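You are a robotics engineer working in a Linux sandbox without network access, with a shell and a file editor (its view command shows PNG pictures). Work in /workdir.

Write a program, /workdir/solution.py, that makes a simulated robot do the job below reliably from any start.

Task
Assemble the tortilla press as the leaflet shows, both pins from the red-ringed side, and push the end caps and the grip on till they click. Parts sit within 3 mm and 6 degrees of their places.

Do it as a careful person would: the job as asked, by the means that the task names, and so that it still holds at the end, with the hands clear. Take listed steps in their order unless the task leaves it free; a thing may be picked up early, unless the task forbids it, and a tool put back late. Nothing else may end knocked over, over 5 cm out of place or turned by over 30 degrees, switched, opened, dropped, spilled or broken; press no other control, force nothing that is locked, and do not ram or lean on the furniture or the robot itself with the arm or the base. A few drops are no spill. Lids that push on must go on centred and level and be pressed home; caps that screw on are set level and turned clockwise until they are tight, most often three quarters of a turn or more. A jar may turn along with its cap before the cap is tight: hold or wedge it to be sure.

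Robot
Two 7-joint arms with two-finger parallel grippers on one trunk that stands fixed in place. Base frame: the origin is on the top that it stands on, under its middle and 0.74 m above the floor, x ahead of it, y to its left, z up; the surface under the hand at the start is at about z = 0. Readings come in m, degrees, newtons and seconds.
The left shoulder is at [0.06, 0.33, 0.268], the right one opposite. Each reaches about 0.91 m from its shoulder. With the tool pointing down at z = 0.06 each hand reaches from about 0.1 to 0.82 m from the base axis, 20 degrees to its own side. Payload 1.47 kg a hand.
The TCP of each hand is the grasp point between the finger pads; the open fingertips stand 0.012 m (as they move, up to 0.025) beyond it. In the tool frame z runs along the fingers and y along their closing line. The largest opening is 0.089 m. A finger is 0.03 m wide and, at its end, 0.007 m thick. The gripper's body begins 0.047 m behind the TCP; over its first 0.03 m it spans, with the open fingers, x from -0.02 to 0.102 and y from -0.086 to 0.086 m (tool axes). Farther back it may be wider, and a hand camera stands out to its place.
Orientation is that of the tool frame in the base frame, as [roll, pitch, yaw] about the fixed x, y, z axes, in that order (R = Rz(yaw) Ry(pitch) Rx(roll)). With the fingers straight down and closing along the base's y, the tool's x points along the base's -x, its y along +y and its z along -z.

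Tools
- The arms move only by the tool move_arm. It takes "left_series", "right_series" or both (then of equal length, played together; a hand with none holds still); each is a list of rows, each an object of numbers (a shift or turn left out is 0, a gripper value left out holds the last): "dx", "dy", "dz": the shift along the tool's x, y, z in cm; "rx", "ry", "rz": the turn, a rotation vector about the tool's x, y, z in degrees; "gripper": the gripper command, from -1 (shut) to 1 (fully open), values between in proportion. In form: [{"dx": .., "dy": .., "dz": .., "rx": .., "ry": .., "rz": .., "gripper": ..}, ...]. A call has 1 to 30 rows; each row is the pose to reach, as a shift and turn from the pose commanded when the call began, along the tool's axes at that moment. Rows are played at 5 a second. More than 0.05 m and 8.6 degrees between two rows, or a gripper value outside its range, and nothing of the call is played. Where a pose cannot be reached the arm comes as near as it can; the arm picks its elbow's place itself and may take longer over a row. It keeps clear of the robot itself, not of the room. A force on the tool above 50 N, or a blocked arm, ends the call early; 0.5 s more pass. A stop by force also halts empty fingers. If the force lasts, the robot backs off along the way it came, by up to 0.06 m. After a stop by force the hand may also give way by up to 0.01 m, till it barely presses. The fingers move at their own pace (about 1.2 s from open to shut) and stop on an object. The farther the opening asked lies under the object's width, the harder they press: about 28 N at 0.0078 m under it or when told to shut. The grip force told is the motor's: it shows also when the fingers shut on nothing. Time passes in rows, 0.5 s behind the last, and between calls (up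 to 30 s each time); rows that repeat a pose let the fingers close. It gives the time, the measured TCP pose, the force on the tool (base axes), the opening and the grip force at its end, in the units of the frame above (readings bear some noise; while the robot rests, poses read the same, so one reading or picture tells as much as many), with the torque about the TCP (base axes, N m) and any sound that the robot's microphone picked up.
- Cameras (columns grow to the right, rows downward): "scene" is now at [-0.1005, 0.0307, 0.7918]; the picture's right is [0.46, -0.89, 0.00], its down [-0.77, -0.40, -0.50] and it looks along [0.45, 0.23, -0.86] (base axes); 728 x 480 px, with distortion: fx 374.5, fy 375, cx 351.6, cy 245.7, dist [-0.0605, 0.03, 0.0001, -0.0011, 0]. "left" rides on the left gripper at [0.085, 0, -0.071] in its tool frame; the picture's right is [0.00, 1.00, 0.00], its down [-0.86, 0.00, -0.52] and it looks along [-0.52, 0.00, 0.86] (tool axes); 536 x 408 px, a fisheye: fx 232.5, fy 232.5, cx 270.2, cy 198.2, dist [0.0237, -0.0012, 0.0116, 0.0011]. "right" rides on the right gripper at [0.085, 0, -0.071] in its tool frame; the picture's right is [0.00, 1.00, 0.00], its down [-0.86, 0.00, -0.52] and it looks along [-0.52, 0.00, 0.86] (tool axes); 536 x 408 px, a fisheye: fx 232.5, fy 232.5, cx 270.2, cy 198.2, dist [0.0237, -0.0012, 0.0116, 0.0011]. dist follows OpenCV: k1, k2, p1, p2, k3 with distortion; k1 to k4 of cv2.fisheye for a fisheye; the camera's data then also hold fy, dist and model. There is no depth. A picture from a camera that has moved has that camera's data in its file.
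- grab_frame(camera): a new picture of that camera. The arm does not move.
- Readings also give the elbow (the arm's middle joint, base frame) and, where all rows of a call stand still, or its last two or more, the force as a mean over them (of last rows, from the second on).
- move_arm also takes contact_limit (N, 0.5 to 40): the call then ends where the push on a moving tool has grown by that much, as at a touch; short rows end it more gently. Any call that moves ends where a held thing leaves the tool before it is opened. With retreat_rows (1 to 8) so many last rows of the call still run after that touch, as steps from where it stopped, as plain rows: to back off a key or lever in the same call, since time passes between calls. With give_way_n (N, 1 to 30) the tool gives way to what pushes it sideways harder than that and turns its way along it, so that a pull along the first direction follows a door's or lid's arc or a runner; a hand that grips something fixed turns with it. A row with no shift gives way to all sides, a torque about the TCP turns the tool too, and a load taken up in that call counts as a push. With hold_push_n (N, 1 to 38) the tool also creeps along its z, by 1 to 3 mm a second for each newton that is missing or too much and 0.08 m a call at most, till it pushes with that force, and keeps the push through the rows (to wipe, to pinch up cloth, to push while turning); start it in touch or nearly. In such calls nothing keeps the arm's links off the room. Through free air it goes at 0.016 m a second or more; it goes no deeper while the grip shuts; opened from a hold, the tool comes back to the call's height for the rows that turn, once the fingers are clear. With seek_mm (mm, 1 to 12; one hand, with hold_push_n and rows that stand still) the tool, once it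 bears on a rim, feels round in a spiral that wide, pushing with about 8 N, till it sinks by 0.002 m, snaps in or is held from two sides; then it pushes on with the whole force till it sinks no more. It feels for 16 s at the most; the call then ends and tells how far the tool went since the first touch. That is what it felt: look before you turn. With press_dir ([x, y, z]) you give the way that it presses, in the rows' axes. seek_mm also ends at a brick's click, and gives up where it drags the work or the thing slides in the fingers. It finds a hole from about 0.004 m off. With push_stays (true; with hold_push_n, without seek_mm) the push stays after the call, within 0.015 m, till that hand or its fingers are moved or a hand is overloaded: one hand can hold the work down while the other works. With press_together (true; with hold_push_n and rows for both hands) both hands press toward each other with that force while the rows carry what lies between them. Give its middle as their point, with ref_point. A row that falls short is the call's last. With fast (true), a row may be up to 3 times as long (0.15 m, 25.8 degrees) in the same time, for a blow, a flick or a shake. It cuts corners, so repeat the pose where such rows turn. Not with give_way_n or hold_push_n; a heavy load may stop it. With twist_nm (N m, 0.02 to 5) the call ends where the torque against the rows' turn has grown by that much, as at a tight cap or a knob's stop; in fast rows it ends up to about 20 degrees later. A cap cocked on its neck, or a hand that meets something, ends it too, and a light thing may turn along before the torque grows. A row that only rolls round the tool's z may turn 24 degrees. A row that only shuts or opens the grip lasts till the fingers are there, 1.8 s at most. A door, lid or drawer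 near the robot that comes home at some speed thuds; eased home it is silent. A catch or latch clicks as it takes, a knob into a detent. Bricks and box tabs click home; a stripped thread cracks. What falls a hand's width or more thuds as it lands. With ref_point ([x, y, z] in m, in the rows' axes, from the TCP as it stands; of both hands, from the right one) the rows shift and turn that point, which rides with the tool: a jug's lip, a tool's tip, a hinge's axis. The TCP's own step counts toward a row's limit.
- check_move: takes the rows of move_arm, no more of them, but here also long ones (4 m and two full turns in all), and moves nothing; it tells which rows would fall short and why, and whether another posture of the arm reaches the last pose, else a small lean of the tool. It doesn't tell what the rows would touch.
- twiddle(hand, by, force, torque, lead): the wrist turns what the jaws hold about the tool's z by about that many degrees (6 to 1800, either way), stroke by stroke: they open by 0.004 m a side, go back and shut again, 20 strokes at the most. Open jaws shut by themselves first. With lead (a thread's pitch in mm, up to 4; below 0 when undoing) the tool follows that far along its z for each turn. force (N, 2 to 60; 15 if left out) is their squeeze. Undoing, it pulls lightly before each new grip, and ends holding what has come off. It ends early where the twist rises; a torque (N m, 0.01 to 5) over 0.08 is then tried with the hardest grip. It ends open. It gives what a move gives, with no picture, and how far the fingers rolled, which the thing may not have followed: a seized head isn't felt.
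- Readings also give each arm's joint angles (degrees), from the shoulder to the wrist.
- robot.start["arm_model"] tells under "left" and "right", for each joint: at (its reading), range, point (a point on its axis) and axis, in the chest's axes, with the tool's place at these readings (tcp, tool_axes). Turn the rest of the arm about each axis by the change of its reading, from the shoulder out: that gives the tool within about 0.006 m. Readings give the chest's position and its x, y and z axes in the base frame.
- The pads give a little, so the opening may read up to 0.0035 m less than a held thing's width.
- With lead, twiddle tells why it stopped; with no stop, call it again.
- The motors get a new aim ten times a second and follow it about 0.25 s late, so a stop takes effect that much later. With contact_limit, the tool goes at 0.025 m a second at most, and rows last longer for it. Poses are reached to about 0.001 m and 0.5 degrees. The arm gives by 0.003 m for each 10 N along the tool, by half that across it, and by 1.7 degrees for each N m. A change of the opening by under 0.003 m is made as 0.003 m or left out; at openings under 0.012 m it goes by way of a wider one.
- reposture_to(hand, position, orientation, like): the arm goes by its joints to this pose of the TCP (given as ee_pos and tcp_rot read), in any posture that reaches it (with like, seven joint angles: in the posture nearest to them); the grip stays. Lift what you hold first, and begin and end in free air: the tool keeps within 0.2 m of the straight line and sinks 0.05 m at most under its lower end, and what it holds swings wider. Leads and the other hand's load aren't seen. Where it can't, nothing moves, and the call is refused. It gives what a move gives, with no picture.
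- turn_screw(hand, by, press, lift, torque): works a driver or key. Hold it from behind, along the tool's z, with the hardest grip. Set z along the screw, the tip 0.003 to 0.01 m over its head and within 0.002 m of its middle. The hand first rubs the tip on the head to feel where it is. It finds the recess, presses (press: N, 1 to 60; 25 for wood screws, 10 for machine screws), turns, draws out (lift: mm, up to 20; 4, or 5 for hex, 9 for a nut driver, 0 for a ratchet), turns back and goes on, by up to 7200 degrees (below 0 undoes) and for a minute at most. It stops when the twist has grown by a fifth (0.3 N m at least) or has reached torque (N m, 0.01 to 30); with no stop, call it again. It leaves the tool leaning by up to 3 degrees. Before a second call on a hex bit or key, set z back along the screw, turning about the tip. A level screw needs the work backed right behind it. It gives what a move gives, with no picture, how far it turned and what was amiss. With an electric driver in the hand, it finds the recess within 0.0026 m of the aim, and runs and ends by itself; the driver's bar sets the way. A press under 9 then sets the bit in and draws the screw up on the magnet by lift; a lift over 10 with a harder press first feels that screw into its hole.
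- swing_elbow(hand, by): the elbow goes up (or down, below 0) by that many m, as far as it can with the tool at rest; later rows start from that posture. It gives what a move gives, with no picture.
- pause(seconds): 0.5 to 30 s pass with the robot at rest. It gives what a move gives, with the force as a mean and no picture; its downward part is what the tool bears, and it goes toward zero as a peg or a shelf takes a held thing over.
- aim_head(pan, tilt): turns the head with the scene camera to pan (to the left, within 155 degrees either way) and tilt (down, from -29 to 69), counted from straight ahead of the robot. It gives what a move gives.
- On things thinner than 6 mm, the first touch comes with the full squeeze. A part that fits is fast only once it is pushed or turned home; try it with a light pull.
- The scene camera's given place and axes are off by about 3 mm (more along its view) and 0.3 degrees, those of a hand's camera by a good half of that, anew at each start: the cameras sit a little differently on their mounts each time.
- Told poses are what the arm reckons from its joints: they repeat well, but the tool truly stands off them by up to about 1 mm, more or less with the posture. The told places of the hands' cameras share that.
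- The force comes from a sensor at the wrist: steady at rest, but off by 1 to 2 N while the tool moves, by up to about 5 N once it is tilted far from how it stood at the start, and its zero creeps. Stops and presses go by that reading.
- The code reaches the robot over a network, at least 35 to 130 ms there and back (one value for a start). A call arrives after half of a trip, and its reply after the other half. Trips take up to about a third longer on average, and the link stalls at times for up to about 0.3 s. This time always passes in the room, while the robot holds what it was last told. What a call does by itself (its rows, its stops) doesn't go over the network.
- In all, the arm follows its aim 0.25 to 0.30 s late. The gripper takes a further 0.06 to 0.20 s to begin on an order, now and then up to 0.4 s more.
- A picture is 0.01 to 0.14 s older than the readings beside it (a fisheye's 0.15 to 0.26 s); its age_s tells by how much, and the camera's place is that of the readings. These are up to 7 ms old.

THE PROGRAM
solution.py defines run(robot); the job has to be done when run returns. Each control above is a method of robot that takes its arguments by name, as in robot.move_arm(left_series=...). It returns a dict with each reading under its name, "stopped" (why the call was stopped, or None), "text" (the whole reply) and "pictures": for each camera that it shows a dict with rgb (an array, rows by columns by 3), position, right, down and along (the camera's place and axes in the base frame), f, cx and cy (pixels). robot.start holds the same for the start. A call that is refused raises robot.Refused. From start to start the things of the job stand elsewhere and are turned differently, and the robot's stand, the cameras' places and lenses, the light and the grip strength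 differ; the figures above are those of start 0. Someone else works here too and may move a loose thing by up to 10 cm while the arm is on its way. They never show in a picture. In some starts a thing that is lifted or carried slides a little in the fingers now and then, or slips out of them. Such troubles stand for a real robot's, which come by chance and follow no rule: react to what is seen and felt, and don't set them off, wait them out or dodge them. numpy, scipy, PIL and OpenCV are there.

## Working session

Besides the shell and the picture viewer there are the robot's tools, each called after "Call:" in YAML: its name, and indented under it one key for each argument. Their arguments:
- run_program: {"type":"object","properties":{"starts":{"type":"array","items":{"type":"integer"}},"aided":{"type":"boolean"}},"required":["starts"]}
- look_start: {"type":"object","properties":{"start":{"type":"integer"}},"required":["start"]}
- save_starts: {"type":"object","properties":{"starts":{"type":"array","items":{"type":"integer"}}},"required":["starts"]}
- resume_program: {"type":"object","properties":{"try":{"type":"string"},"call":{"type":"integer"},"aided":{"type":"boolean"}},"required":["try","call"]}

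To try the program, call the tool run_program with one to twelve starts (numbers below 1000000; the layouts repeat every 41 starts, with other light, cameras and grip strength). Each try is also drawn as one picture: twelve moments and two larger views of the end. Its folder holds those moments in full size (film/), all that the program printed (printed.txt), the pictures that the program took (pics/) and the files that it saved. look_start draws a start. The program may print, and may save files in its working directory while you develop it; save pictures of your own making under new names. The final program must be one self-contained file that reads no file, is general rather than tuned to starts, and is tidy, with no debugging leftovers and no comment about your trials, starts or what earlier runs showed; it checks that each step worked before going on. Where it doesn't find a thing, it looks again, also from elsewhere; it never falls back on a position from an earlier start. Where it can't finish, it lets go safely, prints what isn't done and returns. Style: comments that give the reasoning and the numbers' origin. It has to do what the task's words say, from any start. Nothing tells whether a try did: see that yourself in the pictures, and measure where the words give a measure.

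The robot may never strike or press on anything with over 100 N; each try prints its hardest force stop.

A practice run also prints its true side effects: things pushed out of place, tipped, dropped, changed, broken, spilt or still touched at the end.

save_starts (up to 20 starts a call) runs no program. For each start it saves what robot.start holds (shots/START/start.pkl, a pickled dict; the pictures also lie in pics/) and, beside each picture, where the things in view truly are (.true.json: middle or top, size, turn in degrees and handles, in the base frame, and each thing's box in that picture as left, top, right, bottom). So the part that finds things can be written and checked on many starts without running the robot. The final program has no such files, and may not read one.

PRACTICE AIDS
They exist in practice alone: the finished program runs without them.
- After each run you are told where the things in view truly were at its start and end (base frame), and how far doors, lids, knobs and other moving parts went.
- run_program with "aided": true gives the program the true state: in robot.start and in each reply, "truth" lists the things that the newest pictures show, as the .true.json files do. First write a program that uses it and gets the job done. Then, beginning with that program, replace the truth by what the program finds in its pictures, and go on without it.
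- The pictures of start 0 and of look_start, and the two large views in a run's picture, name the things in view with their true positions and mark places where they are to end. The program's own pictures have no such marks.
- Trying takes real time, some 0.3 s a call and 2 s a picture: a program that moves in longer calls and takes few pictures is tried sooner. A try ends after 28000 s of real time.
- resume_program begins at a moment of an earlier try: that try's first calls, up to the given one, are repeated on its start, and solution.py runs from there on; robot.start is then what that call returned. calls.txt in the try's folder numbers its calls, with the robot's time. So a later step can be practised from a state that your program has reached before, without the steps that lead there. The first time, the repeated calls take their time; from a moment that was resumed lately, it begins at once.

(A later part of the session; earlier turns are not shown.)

View /tmp/m0.png

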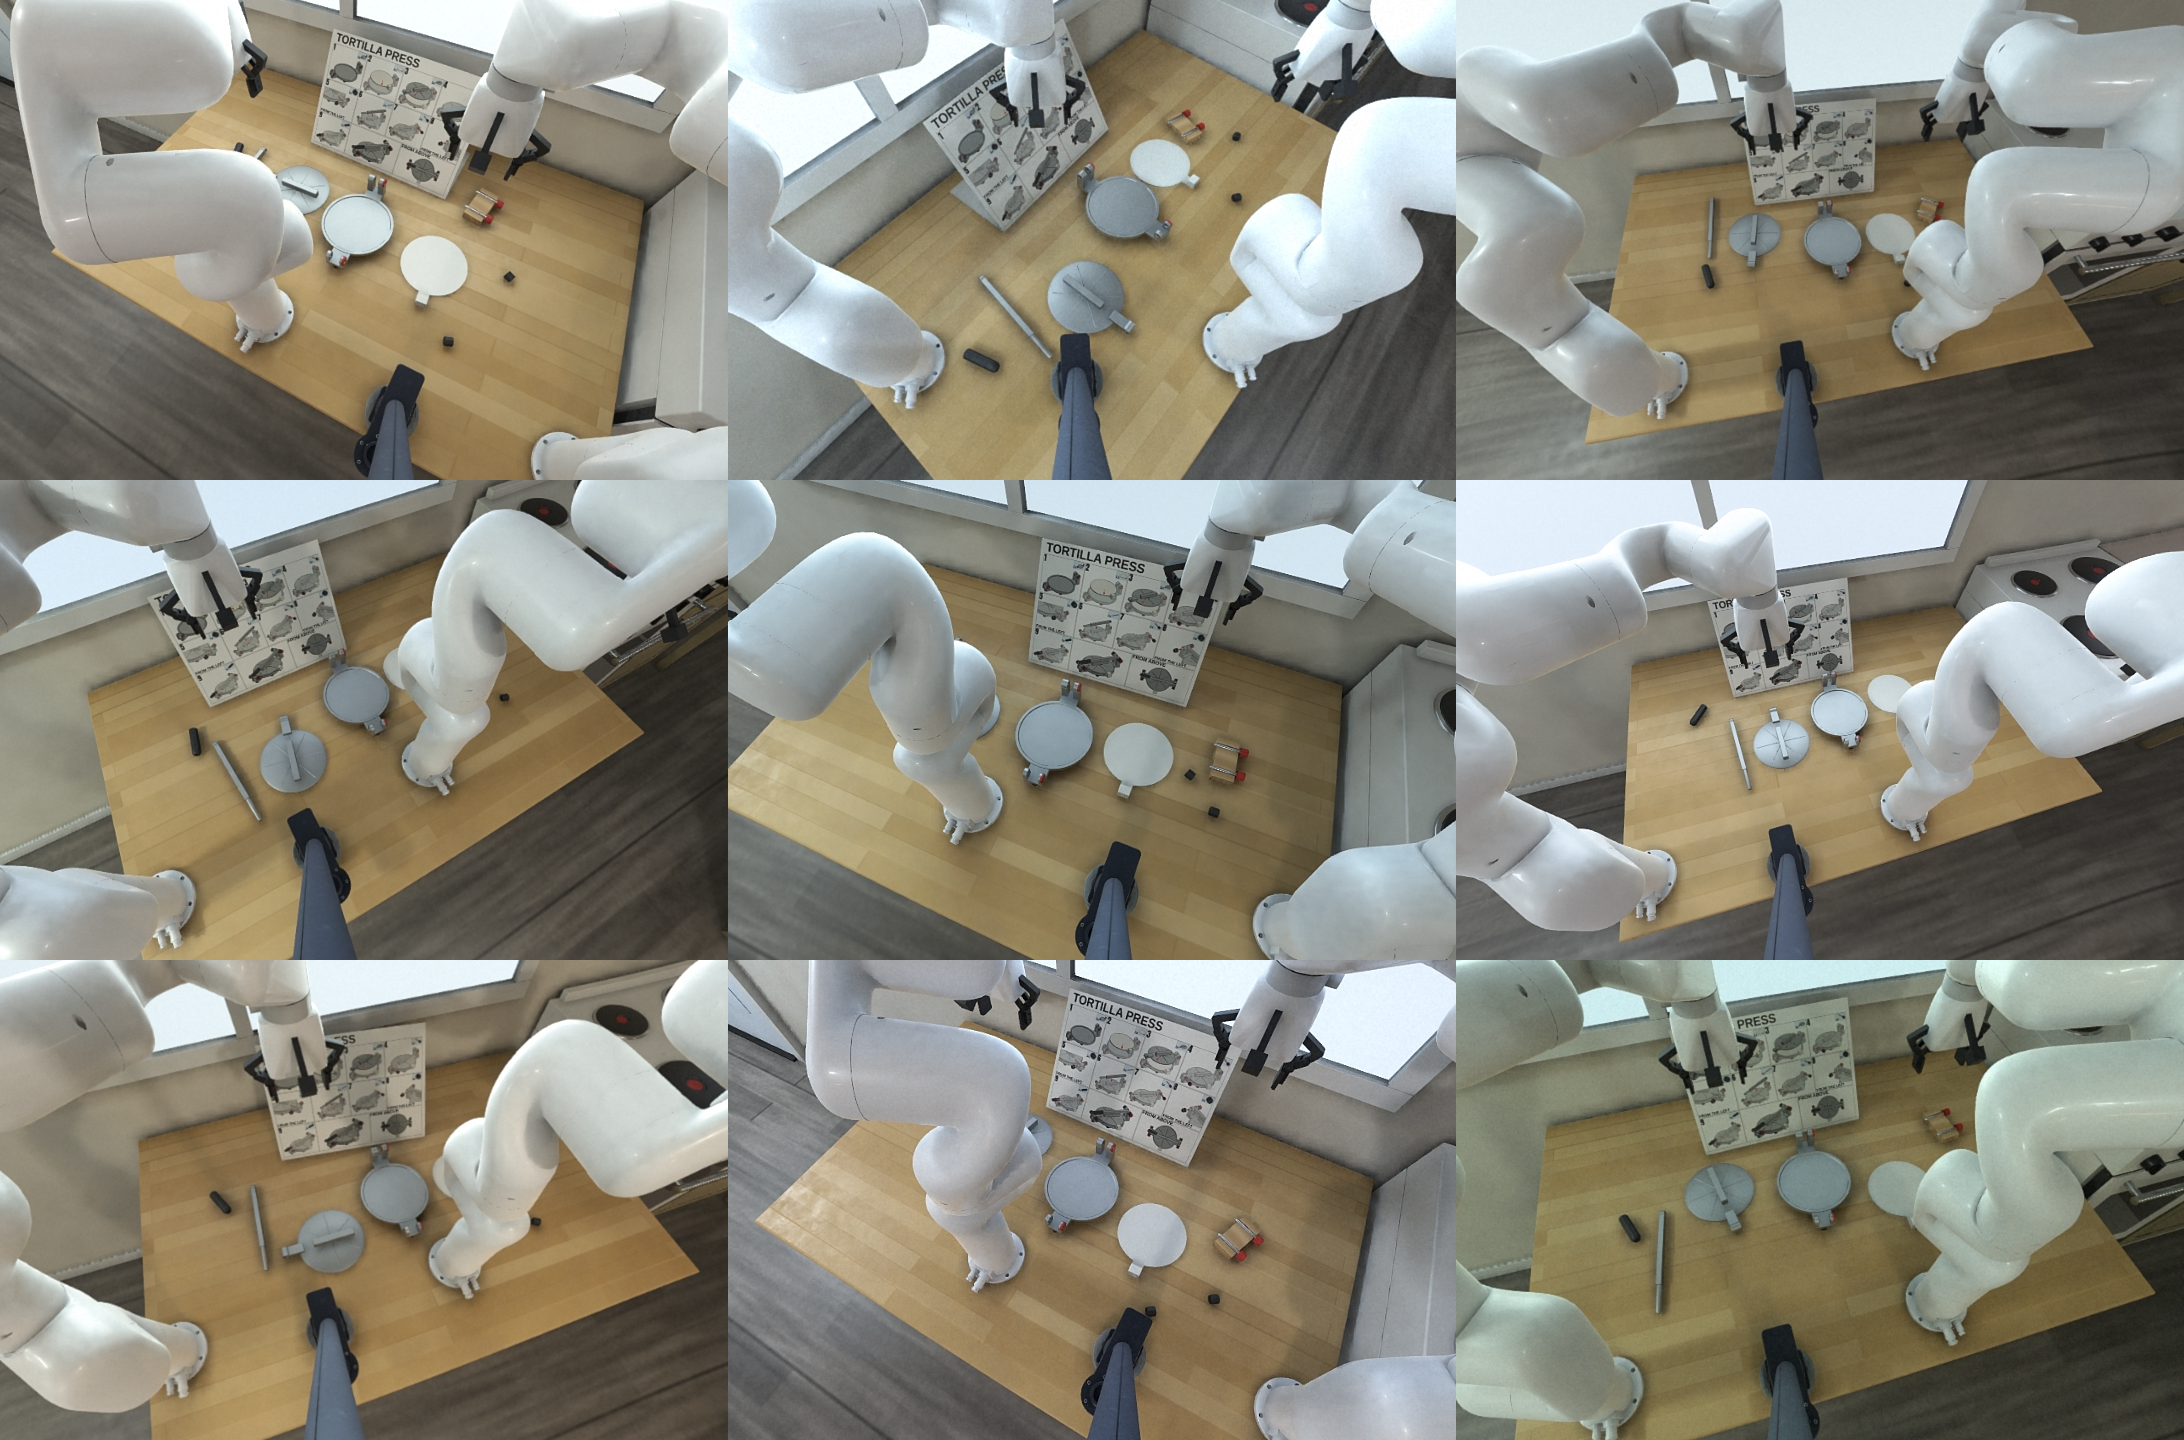

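```bash
cd /workdir; cat > tools/layouts.py <<'E'
import json,pickle,glob,numpy as np
for s in list(range(43))+[82]:
    T={}
    for c in ['scene','left','right']:
        for t in json.load(open(f'shots/{s}/pics/000_{c}.true.json'))['things']:
            T[(t['name'],tuple(t.get('centre',[])))]=t
    st=pickle.load(open(f'shots/{s}/start.pkl','rb'))
    print('==',s,st['left_ee_pos'],st['right_ee_pos'],st['head pan, tilt'], st['chest position'], st['pictures']['scene']['position'], st['arm_model']['left']['point'][0])
    for k,t in sorted(T.items()):
        if 'size' not in t: print('   ?',t); continue
        print('   ',t['name'],t['centre'],t['size'],t['yaw'],t['tilt'])
E
python3 tools/layouts.py > layouts.txt; grep '?' layouts.txt | head; grep == layouts.txt; grep 'press base' layouts.txt; python3 -c "import matplotlib; print(matplotlib.__version__)"; pip list 2>/dev/null
```

```text
   ? {'name': 'stove front left knob', 'centre': [0.086, -0.985, 0.117], 'handles': [[0.086, -0.985, 0.117]], 'moves': 'turns', 'axis': [-1.0, 0.0, 0.0], 'pivot': [0.1, -0.985, 0.117], 'now': 180.0, 'shut_open': [180.0, 0.0], 'box': [57, 160, 89, 196]}
   ? {'name': 'stove front left knob', 'centre': [0.186, -0.985, 0.117], 'handles': [[0.186, -0.985, 0.117]], 'moves': 'turns', 'axis': [-1.0, 0.0, 0.0], 'pivot': [0.2, -0.985, 0.117], 'now': 180.0, 'shut_open': [180.0, 0.0], 'box': [96, 212, 122, 245]}
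   ? {'name': 'stove front left knob', 'centre': [0.086, -0.985, 0.117], 'handles': [[0.086, -0.985, 0.117]], 'moves': 'turns', 'axis': [-1.0, 0.0, 0.0], 'pivot': [0.1, -0.985, 0.117], 'now': 180.0, 'shut_open': [180.0, 0.0], 'box': [96, 141, 123, 171]}
   ? {'name': 'stove front left knob', 'centre': [0.086, -0.985, 0.117], 'handles': [[0.086, -0.985, 0.117]], 'moves': 'turns', 'axis': [-1.0, 0.0, 0.0], 'pivot': [0.1, -0.985, 0.117], 'now': 180.0, 'shut_open': [180.0, 0.0], 'box': [68, 159, 99, 193]}
   ? {'name': 'stove front left knob', 'centre': [0.136, -0.935, 0.117], 'handles': [[0.136, -0.935, 0.117]], 'moves': 'turns', 'axis': [-1.0, 0.0, 0.0], 'pivot': [0.15, -0.935, 0.117], 'now': 180.0, 'shut_open': [180.0, 0.0], 'box': [129, 170, 155, 198]}
   ? {'name': 'stove front left knob', 'centre': [0.036, -0.935, 0.117], 'handles': [[0.036, -0.935, 0.117]], 'moves': 'turns', 'axis': [-1.0, 0.0, 0.0], 'pivot': [0.05, -0.935, 0.117], 'now': 180.0, 'shut_open': [180.0, 0.0], 'box': [80, 115, 118, 153]}
   ? {'name': 'stove front left knob', 'centre': [0.186, -0.885, 0.117], 'handles': [[0.186, -0.885, 0.117]], 'moves': 'turns', 'axis': [-1.0, 0.0, 0.0], 'pivot': [0.2, -0.885, 0.117], 'now': 180.0, 'shut_open': [180.0, 0.0], 'box': [108, 105, 142, 139]}
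   ? {'name': 'stove front left knob', 'centre': [0.186, -0.985, 0.117], 'handles': [[0.186, -0.985, 0.117]], 'moves': 'turns', 'axis': [-1.0, 0.0, 0.0], 'pivot': [0.2, -0.985, 0.117], 'now': 180.0, 'shut_open': [180.0, 0.0], 'box': [120, 189, 141, 215]}
   ? {'name': 'stove front left knob', 'centre': [0.186, -0.885, 0.117], 'handles': [[0.186, -0.885, 0.117]], 'moves': 'turns', 'axis': [-1.0, 0.0, 0.0], 'pivot': [0.2, -0.885, 0.117], 'now': 180.0, 'shut_open': [180.0, 0.0], 'box': [113, 106, 147, 139]}
== 0 [0.3312, 0.4973, 0.3604] [0.3899, 0.0366, 0.3205] [27.3, 59.7] [0.0002, 0.0001, 0.268] [-0.1005  0.0307  0.7918] [0.06, 0.33, 0.0]
== 1 [0.4611, 0.0431, 0.2577] [0.4702, -0.4664, 0.2872] [-3.2, 62.8] [-0.0001, -0.0, 0.268] [-0.0967 -0.0034  0.7884] [0.06, 0.33, 0.0]
== 2 [0.4621, -0.0271, 0.3385] [0.4702, -0.4568, 0.3154] [-9.3, 58.7] [-0.0001, 0.0001, 0.268] [-0.0927 -0.011   0.7932] [0.06, 0.33, 0.0]
== 3 [0.3894, -0.0373, 0.3373] [0.0679, -0.7306, 0.2596] [-28.3, 63.5] [-0.0001, -0.0001, 0.2682] [-0.105  -0.0297  0.7876] [0.06, 0.33, 0.0]
== 4 [0.0682, 0.7305, 0.3437] [0.4905, 0.0128, 0.2875] [21.9, 60.2] [-0.0002, 0.0002, 0.268] [-0.0984  0.0248  0.7913] [0.06, 0.33, 0.0]
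== 5 [0.3874, -0.0583, 0.3134] [0.0677, -0.7299, 0.2863] [-15.2, 58.5] [0.0001, 0.0001, 0.268] [-0.0941 -0.0178  0.7932] [0.06, 0.33, 0.0]
== 6 [0.3841, -0.0754, 0.341] [0.0681, -0.7302, 0.3397] [-18.4, 63.0] [-0.0, -0.0001, 0.2679] [-0.1001 -0.02    0.7881] [0.06, 0.33, 0.0]
== 7 [0.4195, 0.4848, 0.3237] [0.4622, 0.0144, 0.3547] [28.8, 62.2] [-0.0001, 0.0001, 0.268] [-0.1039  0.0308  0.789 ] [0.06, 0.33, 0.0]
== 8 [0.5021, 0.0021, 0.2882] [0.465, -0.4479, 0.2643] [-15.4, 59.7] [0.0, 0.0, 0.268] [-0.0954 -0.0178  0.792 ] [0.06, 0.33, 0.0]
== 9 [0.4564, -0.0772, 0.2794] [0.0685, -0.7301, 0.2715] [-19.5, 63.1] [0.0, -0.0001, 0.2681] [-0.1005 -0.0211  0.7881] [0.06, 0.33, 0.0]
== 10 [0.0683, 0.7305, 0.3478] [0.4625, 0.0028, 0.2495] [19.9, 61.2] [0.0, 0.0, 0.2679] [-0.0986  0.0222  0.7902] [0.06, 0.33, 0.0]
== 11 [0.3532, 0.4875, 0.3488] [0.39, 0.0372, 0.3508] [26.3, 63.7] [0.0002, -0.0, 0.268] [-0.1041  0.0276  0.7874] [0.06, 0.33, 0.0]
== 12 [0.3845, -0.0704, 0.3287] [0.0685, -0.7303, 0.3416] [-22.3, 63.0] [-0.0001, 0.0, 0.2681] [-0.1017 -0.0239  0.7881] [0.06, 0.33, 0.0]
== 13 [0.0686, 0.7306, 0.2528] [0.458, 0.067, 0.273] [30.0, 64.5] [-0.0, -0.0003, 0.2681] [-0.1069  0.0307  0.7866] [0.06, 0.33, 0.0]
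== 14 [0.3886, -0.05, 0.2816] [0.3724, -0.5213, 0.3336] [-13.9, 63.7] [-0.0001, -0.0, 0.2678] [-0.0996 -0.015   0.7874] [0.06, 0.33, 0.0]
== 15 [0.4625, -0.0194, 0.2797] [0.4052, -0.4659, 0.3541] [-13.2, 57.7] [-0.0002, -0.0001, 0.2681] [-0.0926 -0.0158  0.7944] [0.06, 0.33, 0.0]
== 16 [0.3497, 0.1765, 0.3481] [0.4455, -0.1249, 0.2727] [2.3, 60.1] [-0.0002, 0.0001, 0.268] [-0.0936  0.0027  0.7914] [0.06, 0.33, 0.0]
== 17 [0.5403, 0.0301, 0.2766] [0.4301, -0.4745, 0.2705] [-16.4, 63.4] [0.0002, -0.0001, 0.2679] [-0.0999 -0.0176  0.7877] [0.06, 0.33, 0.0]
== 18 [0.4272, 0.4584, 0.3287] [0.3877, 0.0543, 0.3039] [20.7, 64.1] [-0.0001, 0.0002, 0.2678] [-0.1022  0.0219  0.787 ] [0.06, 0.33, 0.0]
== 19 [0.3317, 0.4493, 0.2707] [0.388, 0.0524, 0.3098] [27.6, 61.7] [-0.0001, -0.0, 0.268] [-0.1027  0.03    0.7896] [0.06, 0.33, 0.0]
== 20 [0.3903, -0.0327, 0.3215] [0.0683, -0.7304, 0.2799] [-23.5, 63.0] [-0.0, -0.0001, 0.2681] [-0.1021 -0.0252  0.7882] [0.06, 0.33, 0.0]
== 21 [0.4625, 0.0069, 0.3255] [0.4191, -0.4046, 0.2633] [-3.2, 63.7] [-0.0001, -0.0001, 0.2682] [-0.0976 -0.0034  0.787 ] [0.06, 0.33, 0.0]
== 22 [0.4628, 0.0114, 0.3329] [0.3908, -0.4438, 0.2878] [-10.7, 58.6] [0.0001, 0.0003, 0.268] [-0.0929 -0.0126  0.7932] [0.06, 0.33, 0.0]
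== 23 [0.0683, 0.7305, 0.3529] [0.4616, 0.0329, 0.2653] [20.5, 62.8] [-0.0, -0.0, 0.2679] [-0.1007  0.0222  0.7884] [0.06, 0.33, 0.0]
== 24 [0.3677, 0.5493, 0.3591] [0.4618, 0.027, 0.2559] [23.1, 61.1] [-0.0001, 0.0001, 0.2678] [-0.0999  0.0257  0.7902] [0.06, 0.33, 0.0]
== 25 [0.4993, 0.0066, 0.2748] [0.4225, -0.3269, 0.266] [-10.2, 61.7] [-0.0, -0.0001, 0.2682] [-0.0964 -0.0114  0.7896] [0.06, 0.33, 0.0]
== 26 [0.0685, 0.7304, 0.3317] [0.3872, 0.0563, 0.2941] [31.3, 63.2] [0.0, -0.0003, 0.268] [-0.1063  0.0326  0.7879] [0.06, 0.33, 0.0]
== 27 [0.4126, 0.4366, 0.3156] [0.4578, -0.0656, 0.2588] [17.5, 61.0] [0.0, -0.0001, 0.268] [-0.0975  0.0197  0.7904] [0.06, 0.33, 0.0]
== 28 [0.5011, 0.0271, 0.2507] [0.4133, -0.489, 0.3028] [-7.9, 63.8] [0.0, 0.0001, 0.2679] [-0.0984 -0.0085  0.7873] [0.06, 0.33, 0.0]
== 29 [0.4632, -0.0059, 0.2706] [0.3823, -0.3724, 0.2861] [-14.8, 58.0] [-0.0002, 0.0001, 0.268] [-0.0934 -0.0177  0.7939] [0.06, 0.33, 0.0]
== 30 [0.4628, -0.0013, 0.3588] [0.3739, -0.5122, 0.3363] [-8.8, 61.2] [0.0001, 0.0, 0.268] [-0.0955 -0.01    0.7901] [0.06, 0.33, 0.0]
== 31 [0.4623, -0.0174, 0.2798] [0.3276, -0.4607, 0.3541] [-23.5, 57.8] [-0.0002, -0.0002, 0.268] [-0.0966 -0.0275  0.7941] [0.06, 0.33, 0.0]
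== 32 [0.4625, 0.0074, 0.3278] [0.2254, -0.6948, 0.31] [-15.2, 58.6] [-0.0001, 0.0001, 0.268] [-0.0941 -0.0178  0.7933] [0.06, 0.33, 0.0]
== 33 [0.1857, 0.7104, 0.3243] [0.384, 0.076, 0.308] [28.3, 61.9] [-0.0002, 0.0, 0.2679] [-0.1033  0.0305  0.7894] [0.06, 0.33, 0.0]
== 34 [0.4625, 0.0103, 0.3008] [0.352, -0.4015, 0.3503] [-11.3, 62.7] [-0.0001, -0.0, 0.268] [-0.0978 -0.0125  0.7884] [0.06, 0.33, 0.0]
== 35 [0.3895, -0.0453, 0.2826] [0.068, -0.7302, 0.3604] [-18.3, 57.3] [0.0001, 0.0001, 0.2681] [-0.0938 -0.0219  0.7948] [0.06, 0.33, 0.0]
== 36 [0.3869, -0.0604, 0.3108] [0.3707, -0.437, 0.3105] [-19.6, 60.0] [0.0, -0.0001, 0.2681] [-0.0972 -0.0223  0.7916] [0.06, 0.33, 0.0]
== 37 [0.4601, -0.052, 0.2301] [0.2169, -0.6986, 0.3196] [-9.9, 61.2] [-0.0001, -0.0001, 0.2681] [-0.0957 -0.0112  0.7901] [0.06, 0.33, 0.0]
== 38 [0.0684, 0.7305, 0.2504] [0.3879, 0.0549, 0.3582] [28.2, 62.2] [0.0001, 0.0, 0.2678] [-0.1034  0.0302  0.7891] [0.06, 0.33, 0.0]
== 39 [0.0683, 0.7303, 0.3598] [0.4607, 0.0436, 0.268] [28.0, 62.3] [0.0001, -0.0001, 0.2679] [-0.1036  0.0301  0.7889] [0.06, 0.33, 0.0]
== 40 [0.3827, 0.0813, 0.2879] [0.4196, -0.3116, 0.2782] [-1.2, 60.0] [0.0001, -0.0, 0.268] [-0.0934 -0.0014  0.7915] [0.06, 0.33, 0.0]
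== 41 [0.4153, 0.4877, 0.2824] [0.3904, 0.0318, 0.275] [26.4, 60.6] [0.0, 0.0, 0.268] [-0.101   0.0293  0.7908] [0.06, 0.33, 0.0]
== 42 [0.3895, 0.0405, 0.3267] [0.4087, -0.3836, 0.3005] [-18.1, 64.2] [-0.0001, 0.0, 0.268] [-0.1014 -0.0191  0.7868] [0.06, 0.33, 0.0]
== 82 [0.1872, 0.7096, 0.2715] [0.4567, 0.0753, 0.2626] [27.9, 60.2] [-0.0001, 0.0001, 0.2678] [-0.1014  0.0311  0.7913] [0.06, 0.33, 0.0]
    tortilla press base [0.356, 0.252, 0.036] [0.176, 0.251, 0.072] -88.0 0
    tortilla press base [0.396, -0.132, 0.036] [0.176, 0.251, 0.072] -43.0 0
    tortilla press base [0.376, -0.168, 0.036] [0.176, 0.251, 0.072] -89.0 0
    tortilla press base [0.308, -0.265, 0.036] [0.176, 0.251, 0.072] -91.0 0
    tortilla press base [0.269, 0.233, 0.036] [0.176, 0.251, 0.072] -88.0 0
    tortilla press base [0.385, -0.253, 0.036] [0.176, 0.251, 0.072] -91.0 0
    tortilla press base [0.276, -0.256, 0.036] [0.176, 0.251, 0.072] -89.0 0
    tortilla press base [0.296, 0.242, 0.036] [0.176, 0.251, 0.072] -92.0 0
    tortilla press base [0.404, -0.164, 0.036] [0.176, 0.251, 0.072] -94.0 0
    tortilla press base [0.278, -0.253, 0.036] [0.176, 0.251, 0.072] -84.0 0
    tortilla press base [0.315, 0.247, 0.036] [0.176, 0.251, 0.072] -89.0 0
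    tortilla press base [0.285, 0.25, 0.036] [0.176, 0.251, 0.072] -90.0 0
    tortilla press base [0.31, -0.214, 0.036] [0.176, 0.251, 0.072] -91.0 0
    tortilla press base [0.265, 0.237, 0.036] [0.176, 0.251, 0.072] -88.0 0
    tortilla press base [0.315, -0.271, 0.036] [0.176, 0.251, 0.072] -90.0 0
    tortilla press base [0.391, -0.154, 0.036] [0.176, 0.251, 0.072] -82.0 0
    tortilla press base [0.385, 0.039, 0.036] [0.176, 0.251, 0.072] 88.0 0
    tortilla press base [0.354, -0.136, 0.036] [0.176, 0.251, 0.072] -43.0 0
    tortilla press base [0.305, 0.262, 0.036] [0.176, 0.251, 0.072] -103.0 0
    tortilla press base [0.311, 0.24, 0.036] [0.176, 0.251, 0.072] -85.0 0
    tortilla press base [0.252, -0.21, 0.036] [0.176, 0.251, 0.072] -95.0 0
    tortilla press base [0.373, -0.151, 0.036] [0.176, 0.251, 0.072] -43.0 0
    tortilla press base [0.44, -0.161, 0.036] [0.176, 0.251, 0.072] -90.0 0
    tortilla press base [0.262, 0.253, 0.036] [0.176, 0.251, 0.072] -94.0 0
    tortilla press base [0.301, 0.246, 0.036] [0.176, 0.251, 0.072] -90.0 0
    tortilla press base [0.389, -0.116, 0.036] [0.176, 0.251, 0.072] -43.0 0
    tortilla press base [0.276, 0.236, 0.036] [0.176, 0.251, 0.072] -88.0 0
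    tortilla press base [0.368, 0.123, 0.036] [0.176, 0.251, 0.072] -133.0 0
    tortilla press base [0.358, -0.15, 0.036] [0.176, 0.251, 0.072] -39.0 0
    tortilla press base [0.392, -0.156, 0.036] [0.176, 0.251, 0.072] -92.0 0
    tortilla press base [0.372, -0.207, 0.036] [0.176, 0.251, 0.072] -44.0 0
    tortilla press base [0.341, -0.26, 0.036] [0.176, 0.251, 0.072] -90.0 0
    tortilla press base [0.383, -0.157, 0.036] [0.176, 0.251, 0.072] -94.0 0
    tortilla press base [0.292, 0.258, 0.036] [0.176, 0.251, 0.072] -81.0 0
    tortilla press base [0.393, -0.155, 0.036] [0.176, 0.251, 0.072] -89.0 0
    tortilla press base [0.437, -0.269, 0.036] [0.176, 0.251, 0.072] -93.0 0
    tortilla press base [0.375, -0.276, 0.036] [0.176, 0.251, 0.072] -90.0 0
    tortilla press base [0.401, -0.162, 0.036] [0.176, 0.251, 0.072] -86.0 0
    tortilla press base [0.34, 0.246, 0.036] [0.176, 0.251, 0.072] -92.0 0
    tortilla press base [0.323, 0.257, 0.036] [0.176, 0.251, 0.072] -89.0 0
    tortilla press base [0.331, -0.061, 0.036] [0.176, 0.251, 0.072] 90.0 0
    tortilla press base [0.356, 0.252, 0.036] [0.176, 0.251, 0.072] -88.0 0
    tortilla press base [0.396, -0.132, 0.036] [0.176, 0.251, 0.072] -43.0 0
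    tortilla press base [0.356, 0.252, 0.036] [0.176, 0.251, 0.072] -88.0 0Traceback (most recent call last):
  File "<string>", line 1, in <module>
    import matplotlib; print(matplotlib.__version__)
    ^^^^^^^^^^^^^^^^^
ModuleNotFoundError: No module named 'matplotlib'
```

```bash
cd /workdir; cat > tools/plotlay.py <<'E'
import json,pickle,glob,numpy as np,cv2
def things(s):
    T={}
    for c in ['scene','left','right']:
        for t in json.load(open(f'shots/{s}/pics/000_{c}.true.json'))['things']:
            T[(t['name'],tuple(t.get('centre',[])))]=t
    return list(T.values())
if __name__=='__main__':
  tiles=[]
  for s in range(42):
    im=np.full((300,480,3),255,np.uint8)
    P=lambda p:(int(240-p[1]*300),int(270-p[0]*300))
    for y in (0.33,-0.33): cv2.circle(im,P((0.06,y)),19,(120,120,120),-1)
    cv2.circle(im,P((0,0)),15,(0,0,0),-1)
    for t in things(s):
        if 'size' not in t: continue
        c=np.array(t['centre'][:2]);a=np.radians(t['yaw']);x=np.array([np.cos(a),np.sin(a)]);y=np.array([-x[1],x[0]])
        sx,sy,sz=t['size']
        if t['tilt']>45: sy=sz
        col={'tortilla press base':(0,0,0),'press liner':(0,180,180),'pressing plate':(255,0,0),'press lever':(0,150,0),'press pin':(0,0,255),'lever grip':(150,0,150),'end cap':(0,100,255)}.get(t['name'],(170,170,170))
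        pts=np.array([P(c+x*sx/2*i+y*sy/2*j) for i,j in((1,1),(1,-1),(-1,-1),(-1,1))])
        cv2.polylines(im,[pts],True,col,1,cv2.LINE_AA)
        if t['name'] in('tortilla press base','pressing plate'): cv2.line(im,P(c),P(c+y*sy/2),col,1,cv2.LINE_AA)
        if t['name'] in('press liner',): cv2.line(im,P(c),P(c+x*sx/2),col,1,cv2.LINE_AA)
    cv2.putText(im,str(s),(5,20),0,0.7,(0,0,0),2);cv2.rectangle(im,(0,0),(479,299),(0,0,0))
    tiles.append(im)
  for k in range(3):
    tt=tiles[k*16:(k+1)*16]
    while len(tt)<16: tt.append(np.zeros_like(tiles[0]))
    cv2.imwrite(f'/tmp/l{k}.png',np.vstack([np.hstack(tt[i*4:i*4+4]) for i in range(4)]))
E
python3 tools/plotlay.py; grep -v '==' layouts.txt | awk '{print $1,$2}' | sort | uniq -c; grep -v -e '==' -e '?' layouts.txt | sed 's/\[[^]]*\]//' | sed 's/\].*/]/' | sort | uniq -c
```

```text
      9 ? {'name':
     88 end cap
      1 leaflet [0.491,
      1 leaflet [0.496,
      2 leaflet [0.549,
      1 leaflet [0.552,
      1 leaflet [0.553,
      1 leaflet [0.555,
      1 leaflet [0.556,
      1 leaflet [0.561,
      1 leaflet [0.566,
      1 leaflet [0.572,
      5 leaflet [0.573,
      1 leaflet [0.581,
      5 leaflet [0.584,
      1 leaflet [0.585,
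      1 leaflet [0.602,
      1 leaflet [0.613,
      1 leaflet [0.639,
      1 leaflet [0.64,
      1 leaflet [0.641,
      3 leaflet [0.645,
      1 leaflet [0.65,
      1 leaflet [0.657,
      1 leaflet [0.661,
      1 leaflet [0.662,
      1 leaflet [0.664,
      1 leaflet [0.665,
      1 leaflet [0.67,
      1 leaflet [0.671,
      1 leaflet [0.672,
      1 leaflet [0.678,
      3 leaflet [0.684,
     44 lever grip
     38 pin rest
     44 press lever
     44 press liner
     88 press pin
     44 pressing plate
     44 tortilla press
     88     end cap  [0.021, 0.021, 0.018]
     44     leaflet  [0.42, 0.193, 0.265]
     44     lever grip  [0.023, 0.023, 0.075]
     38     pin rest  [0.05, 0.1, 0.022]
     44     press lever  [0.012, 0.016, 0.242]
     44     press liner  [0.192, 0.159, 0.022]
     88     press pin  [0.02, 0.02, 0.077]
     44     pressing plate  [0.168, 0.208, 0.026]
     44     tortilla press base  [0.176, 0.251, 0.072]
```

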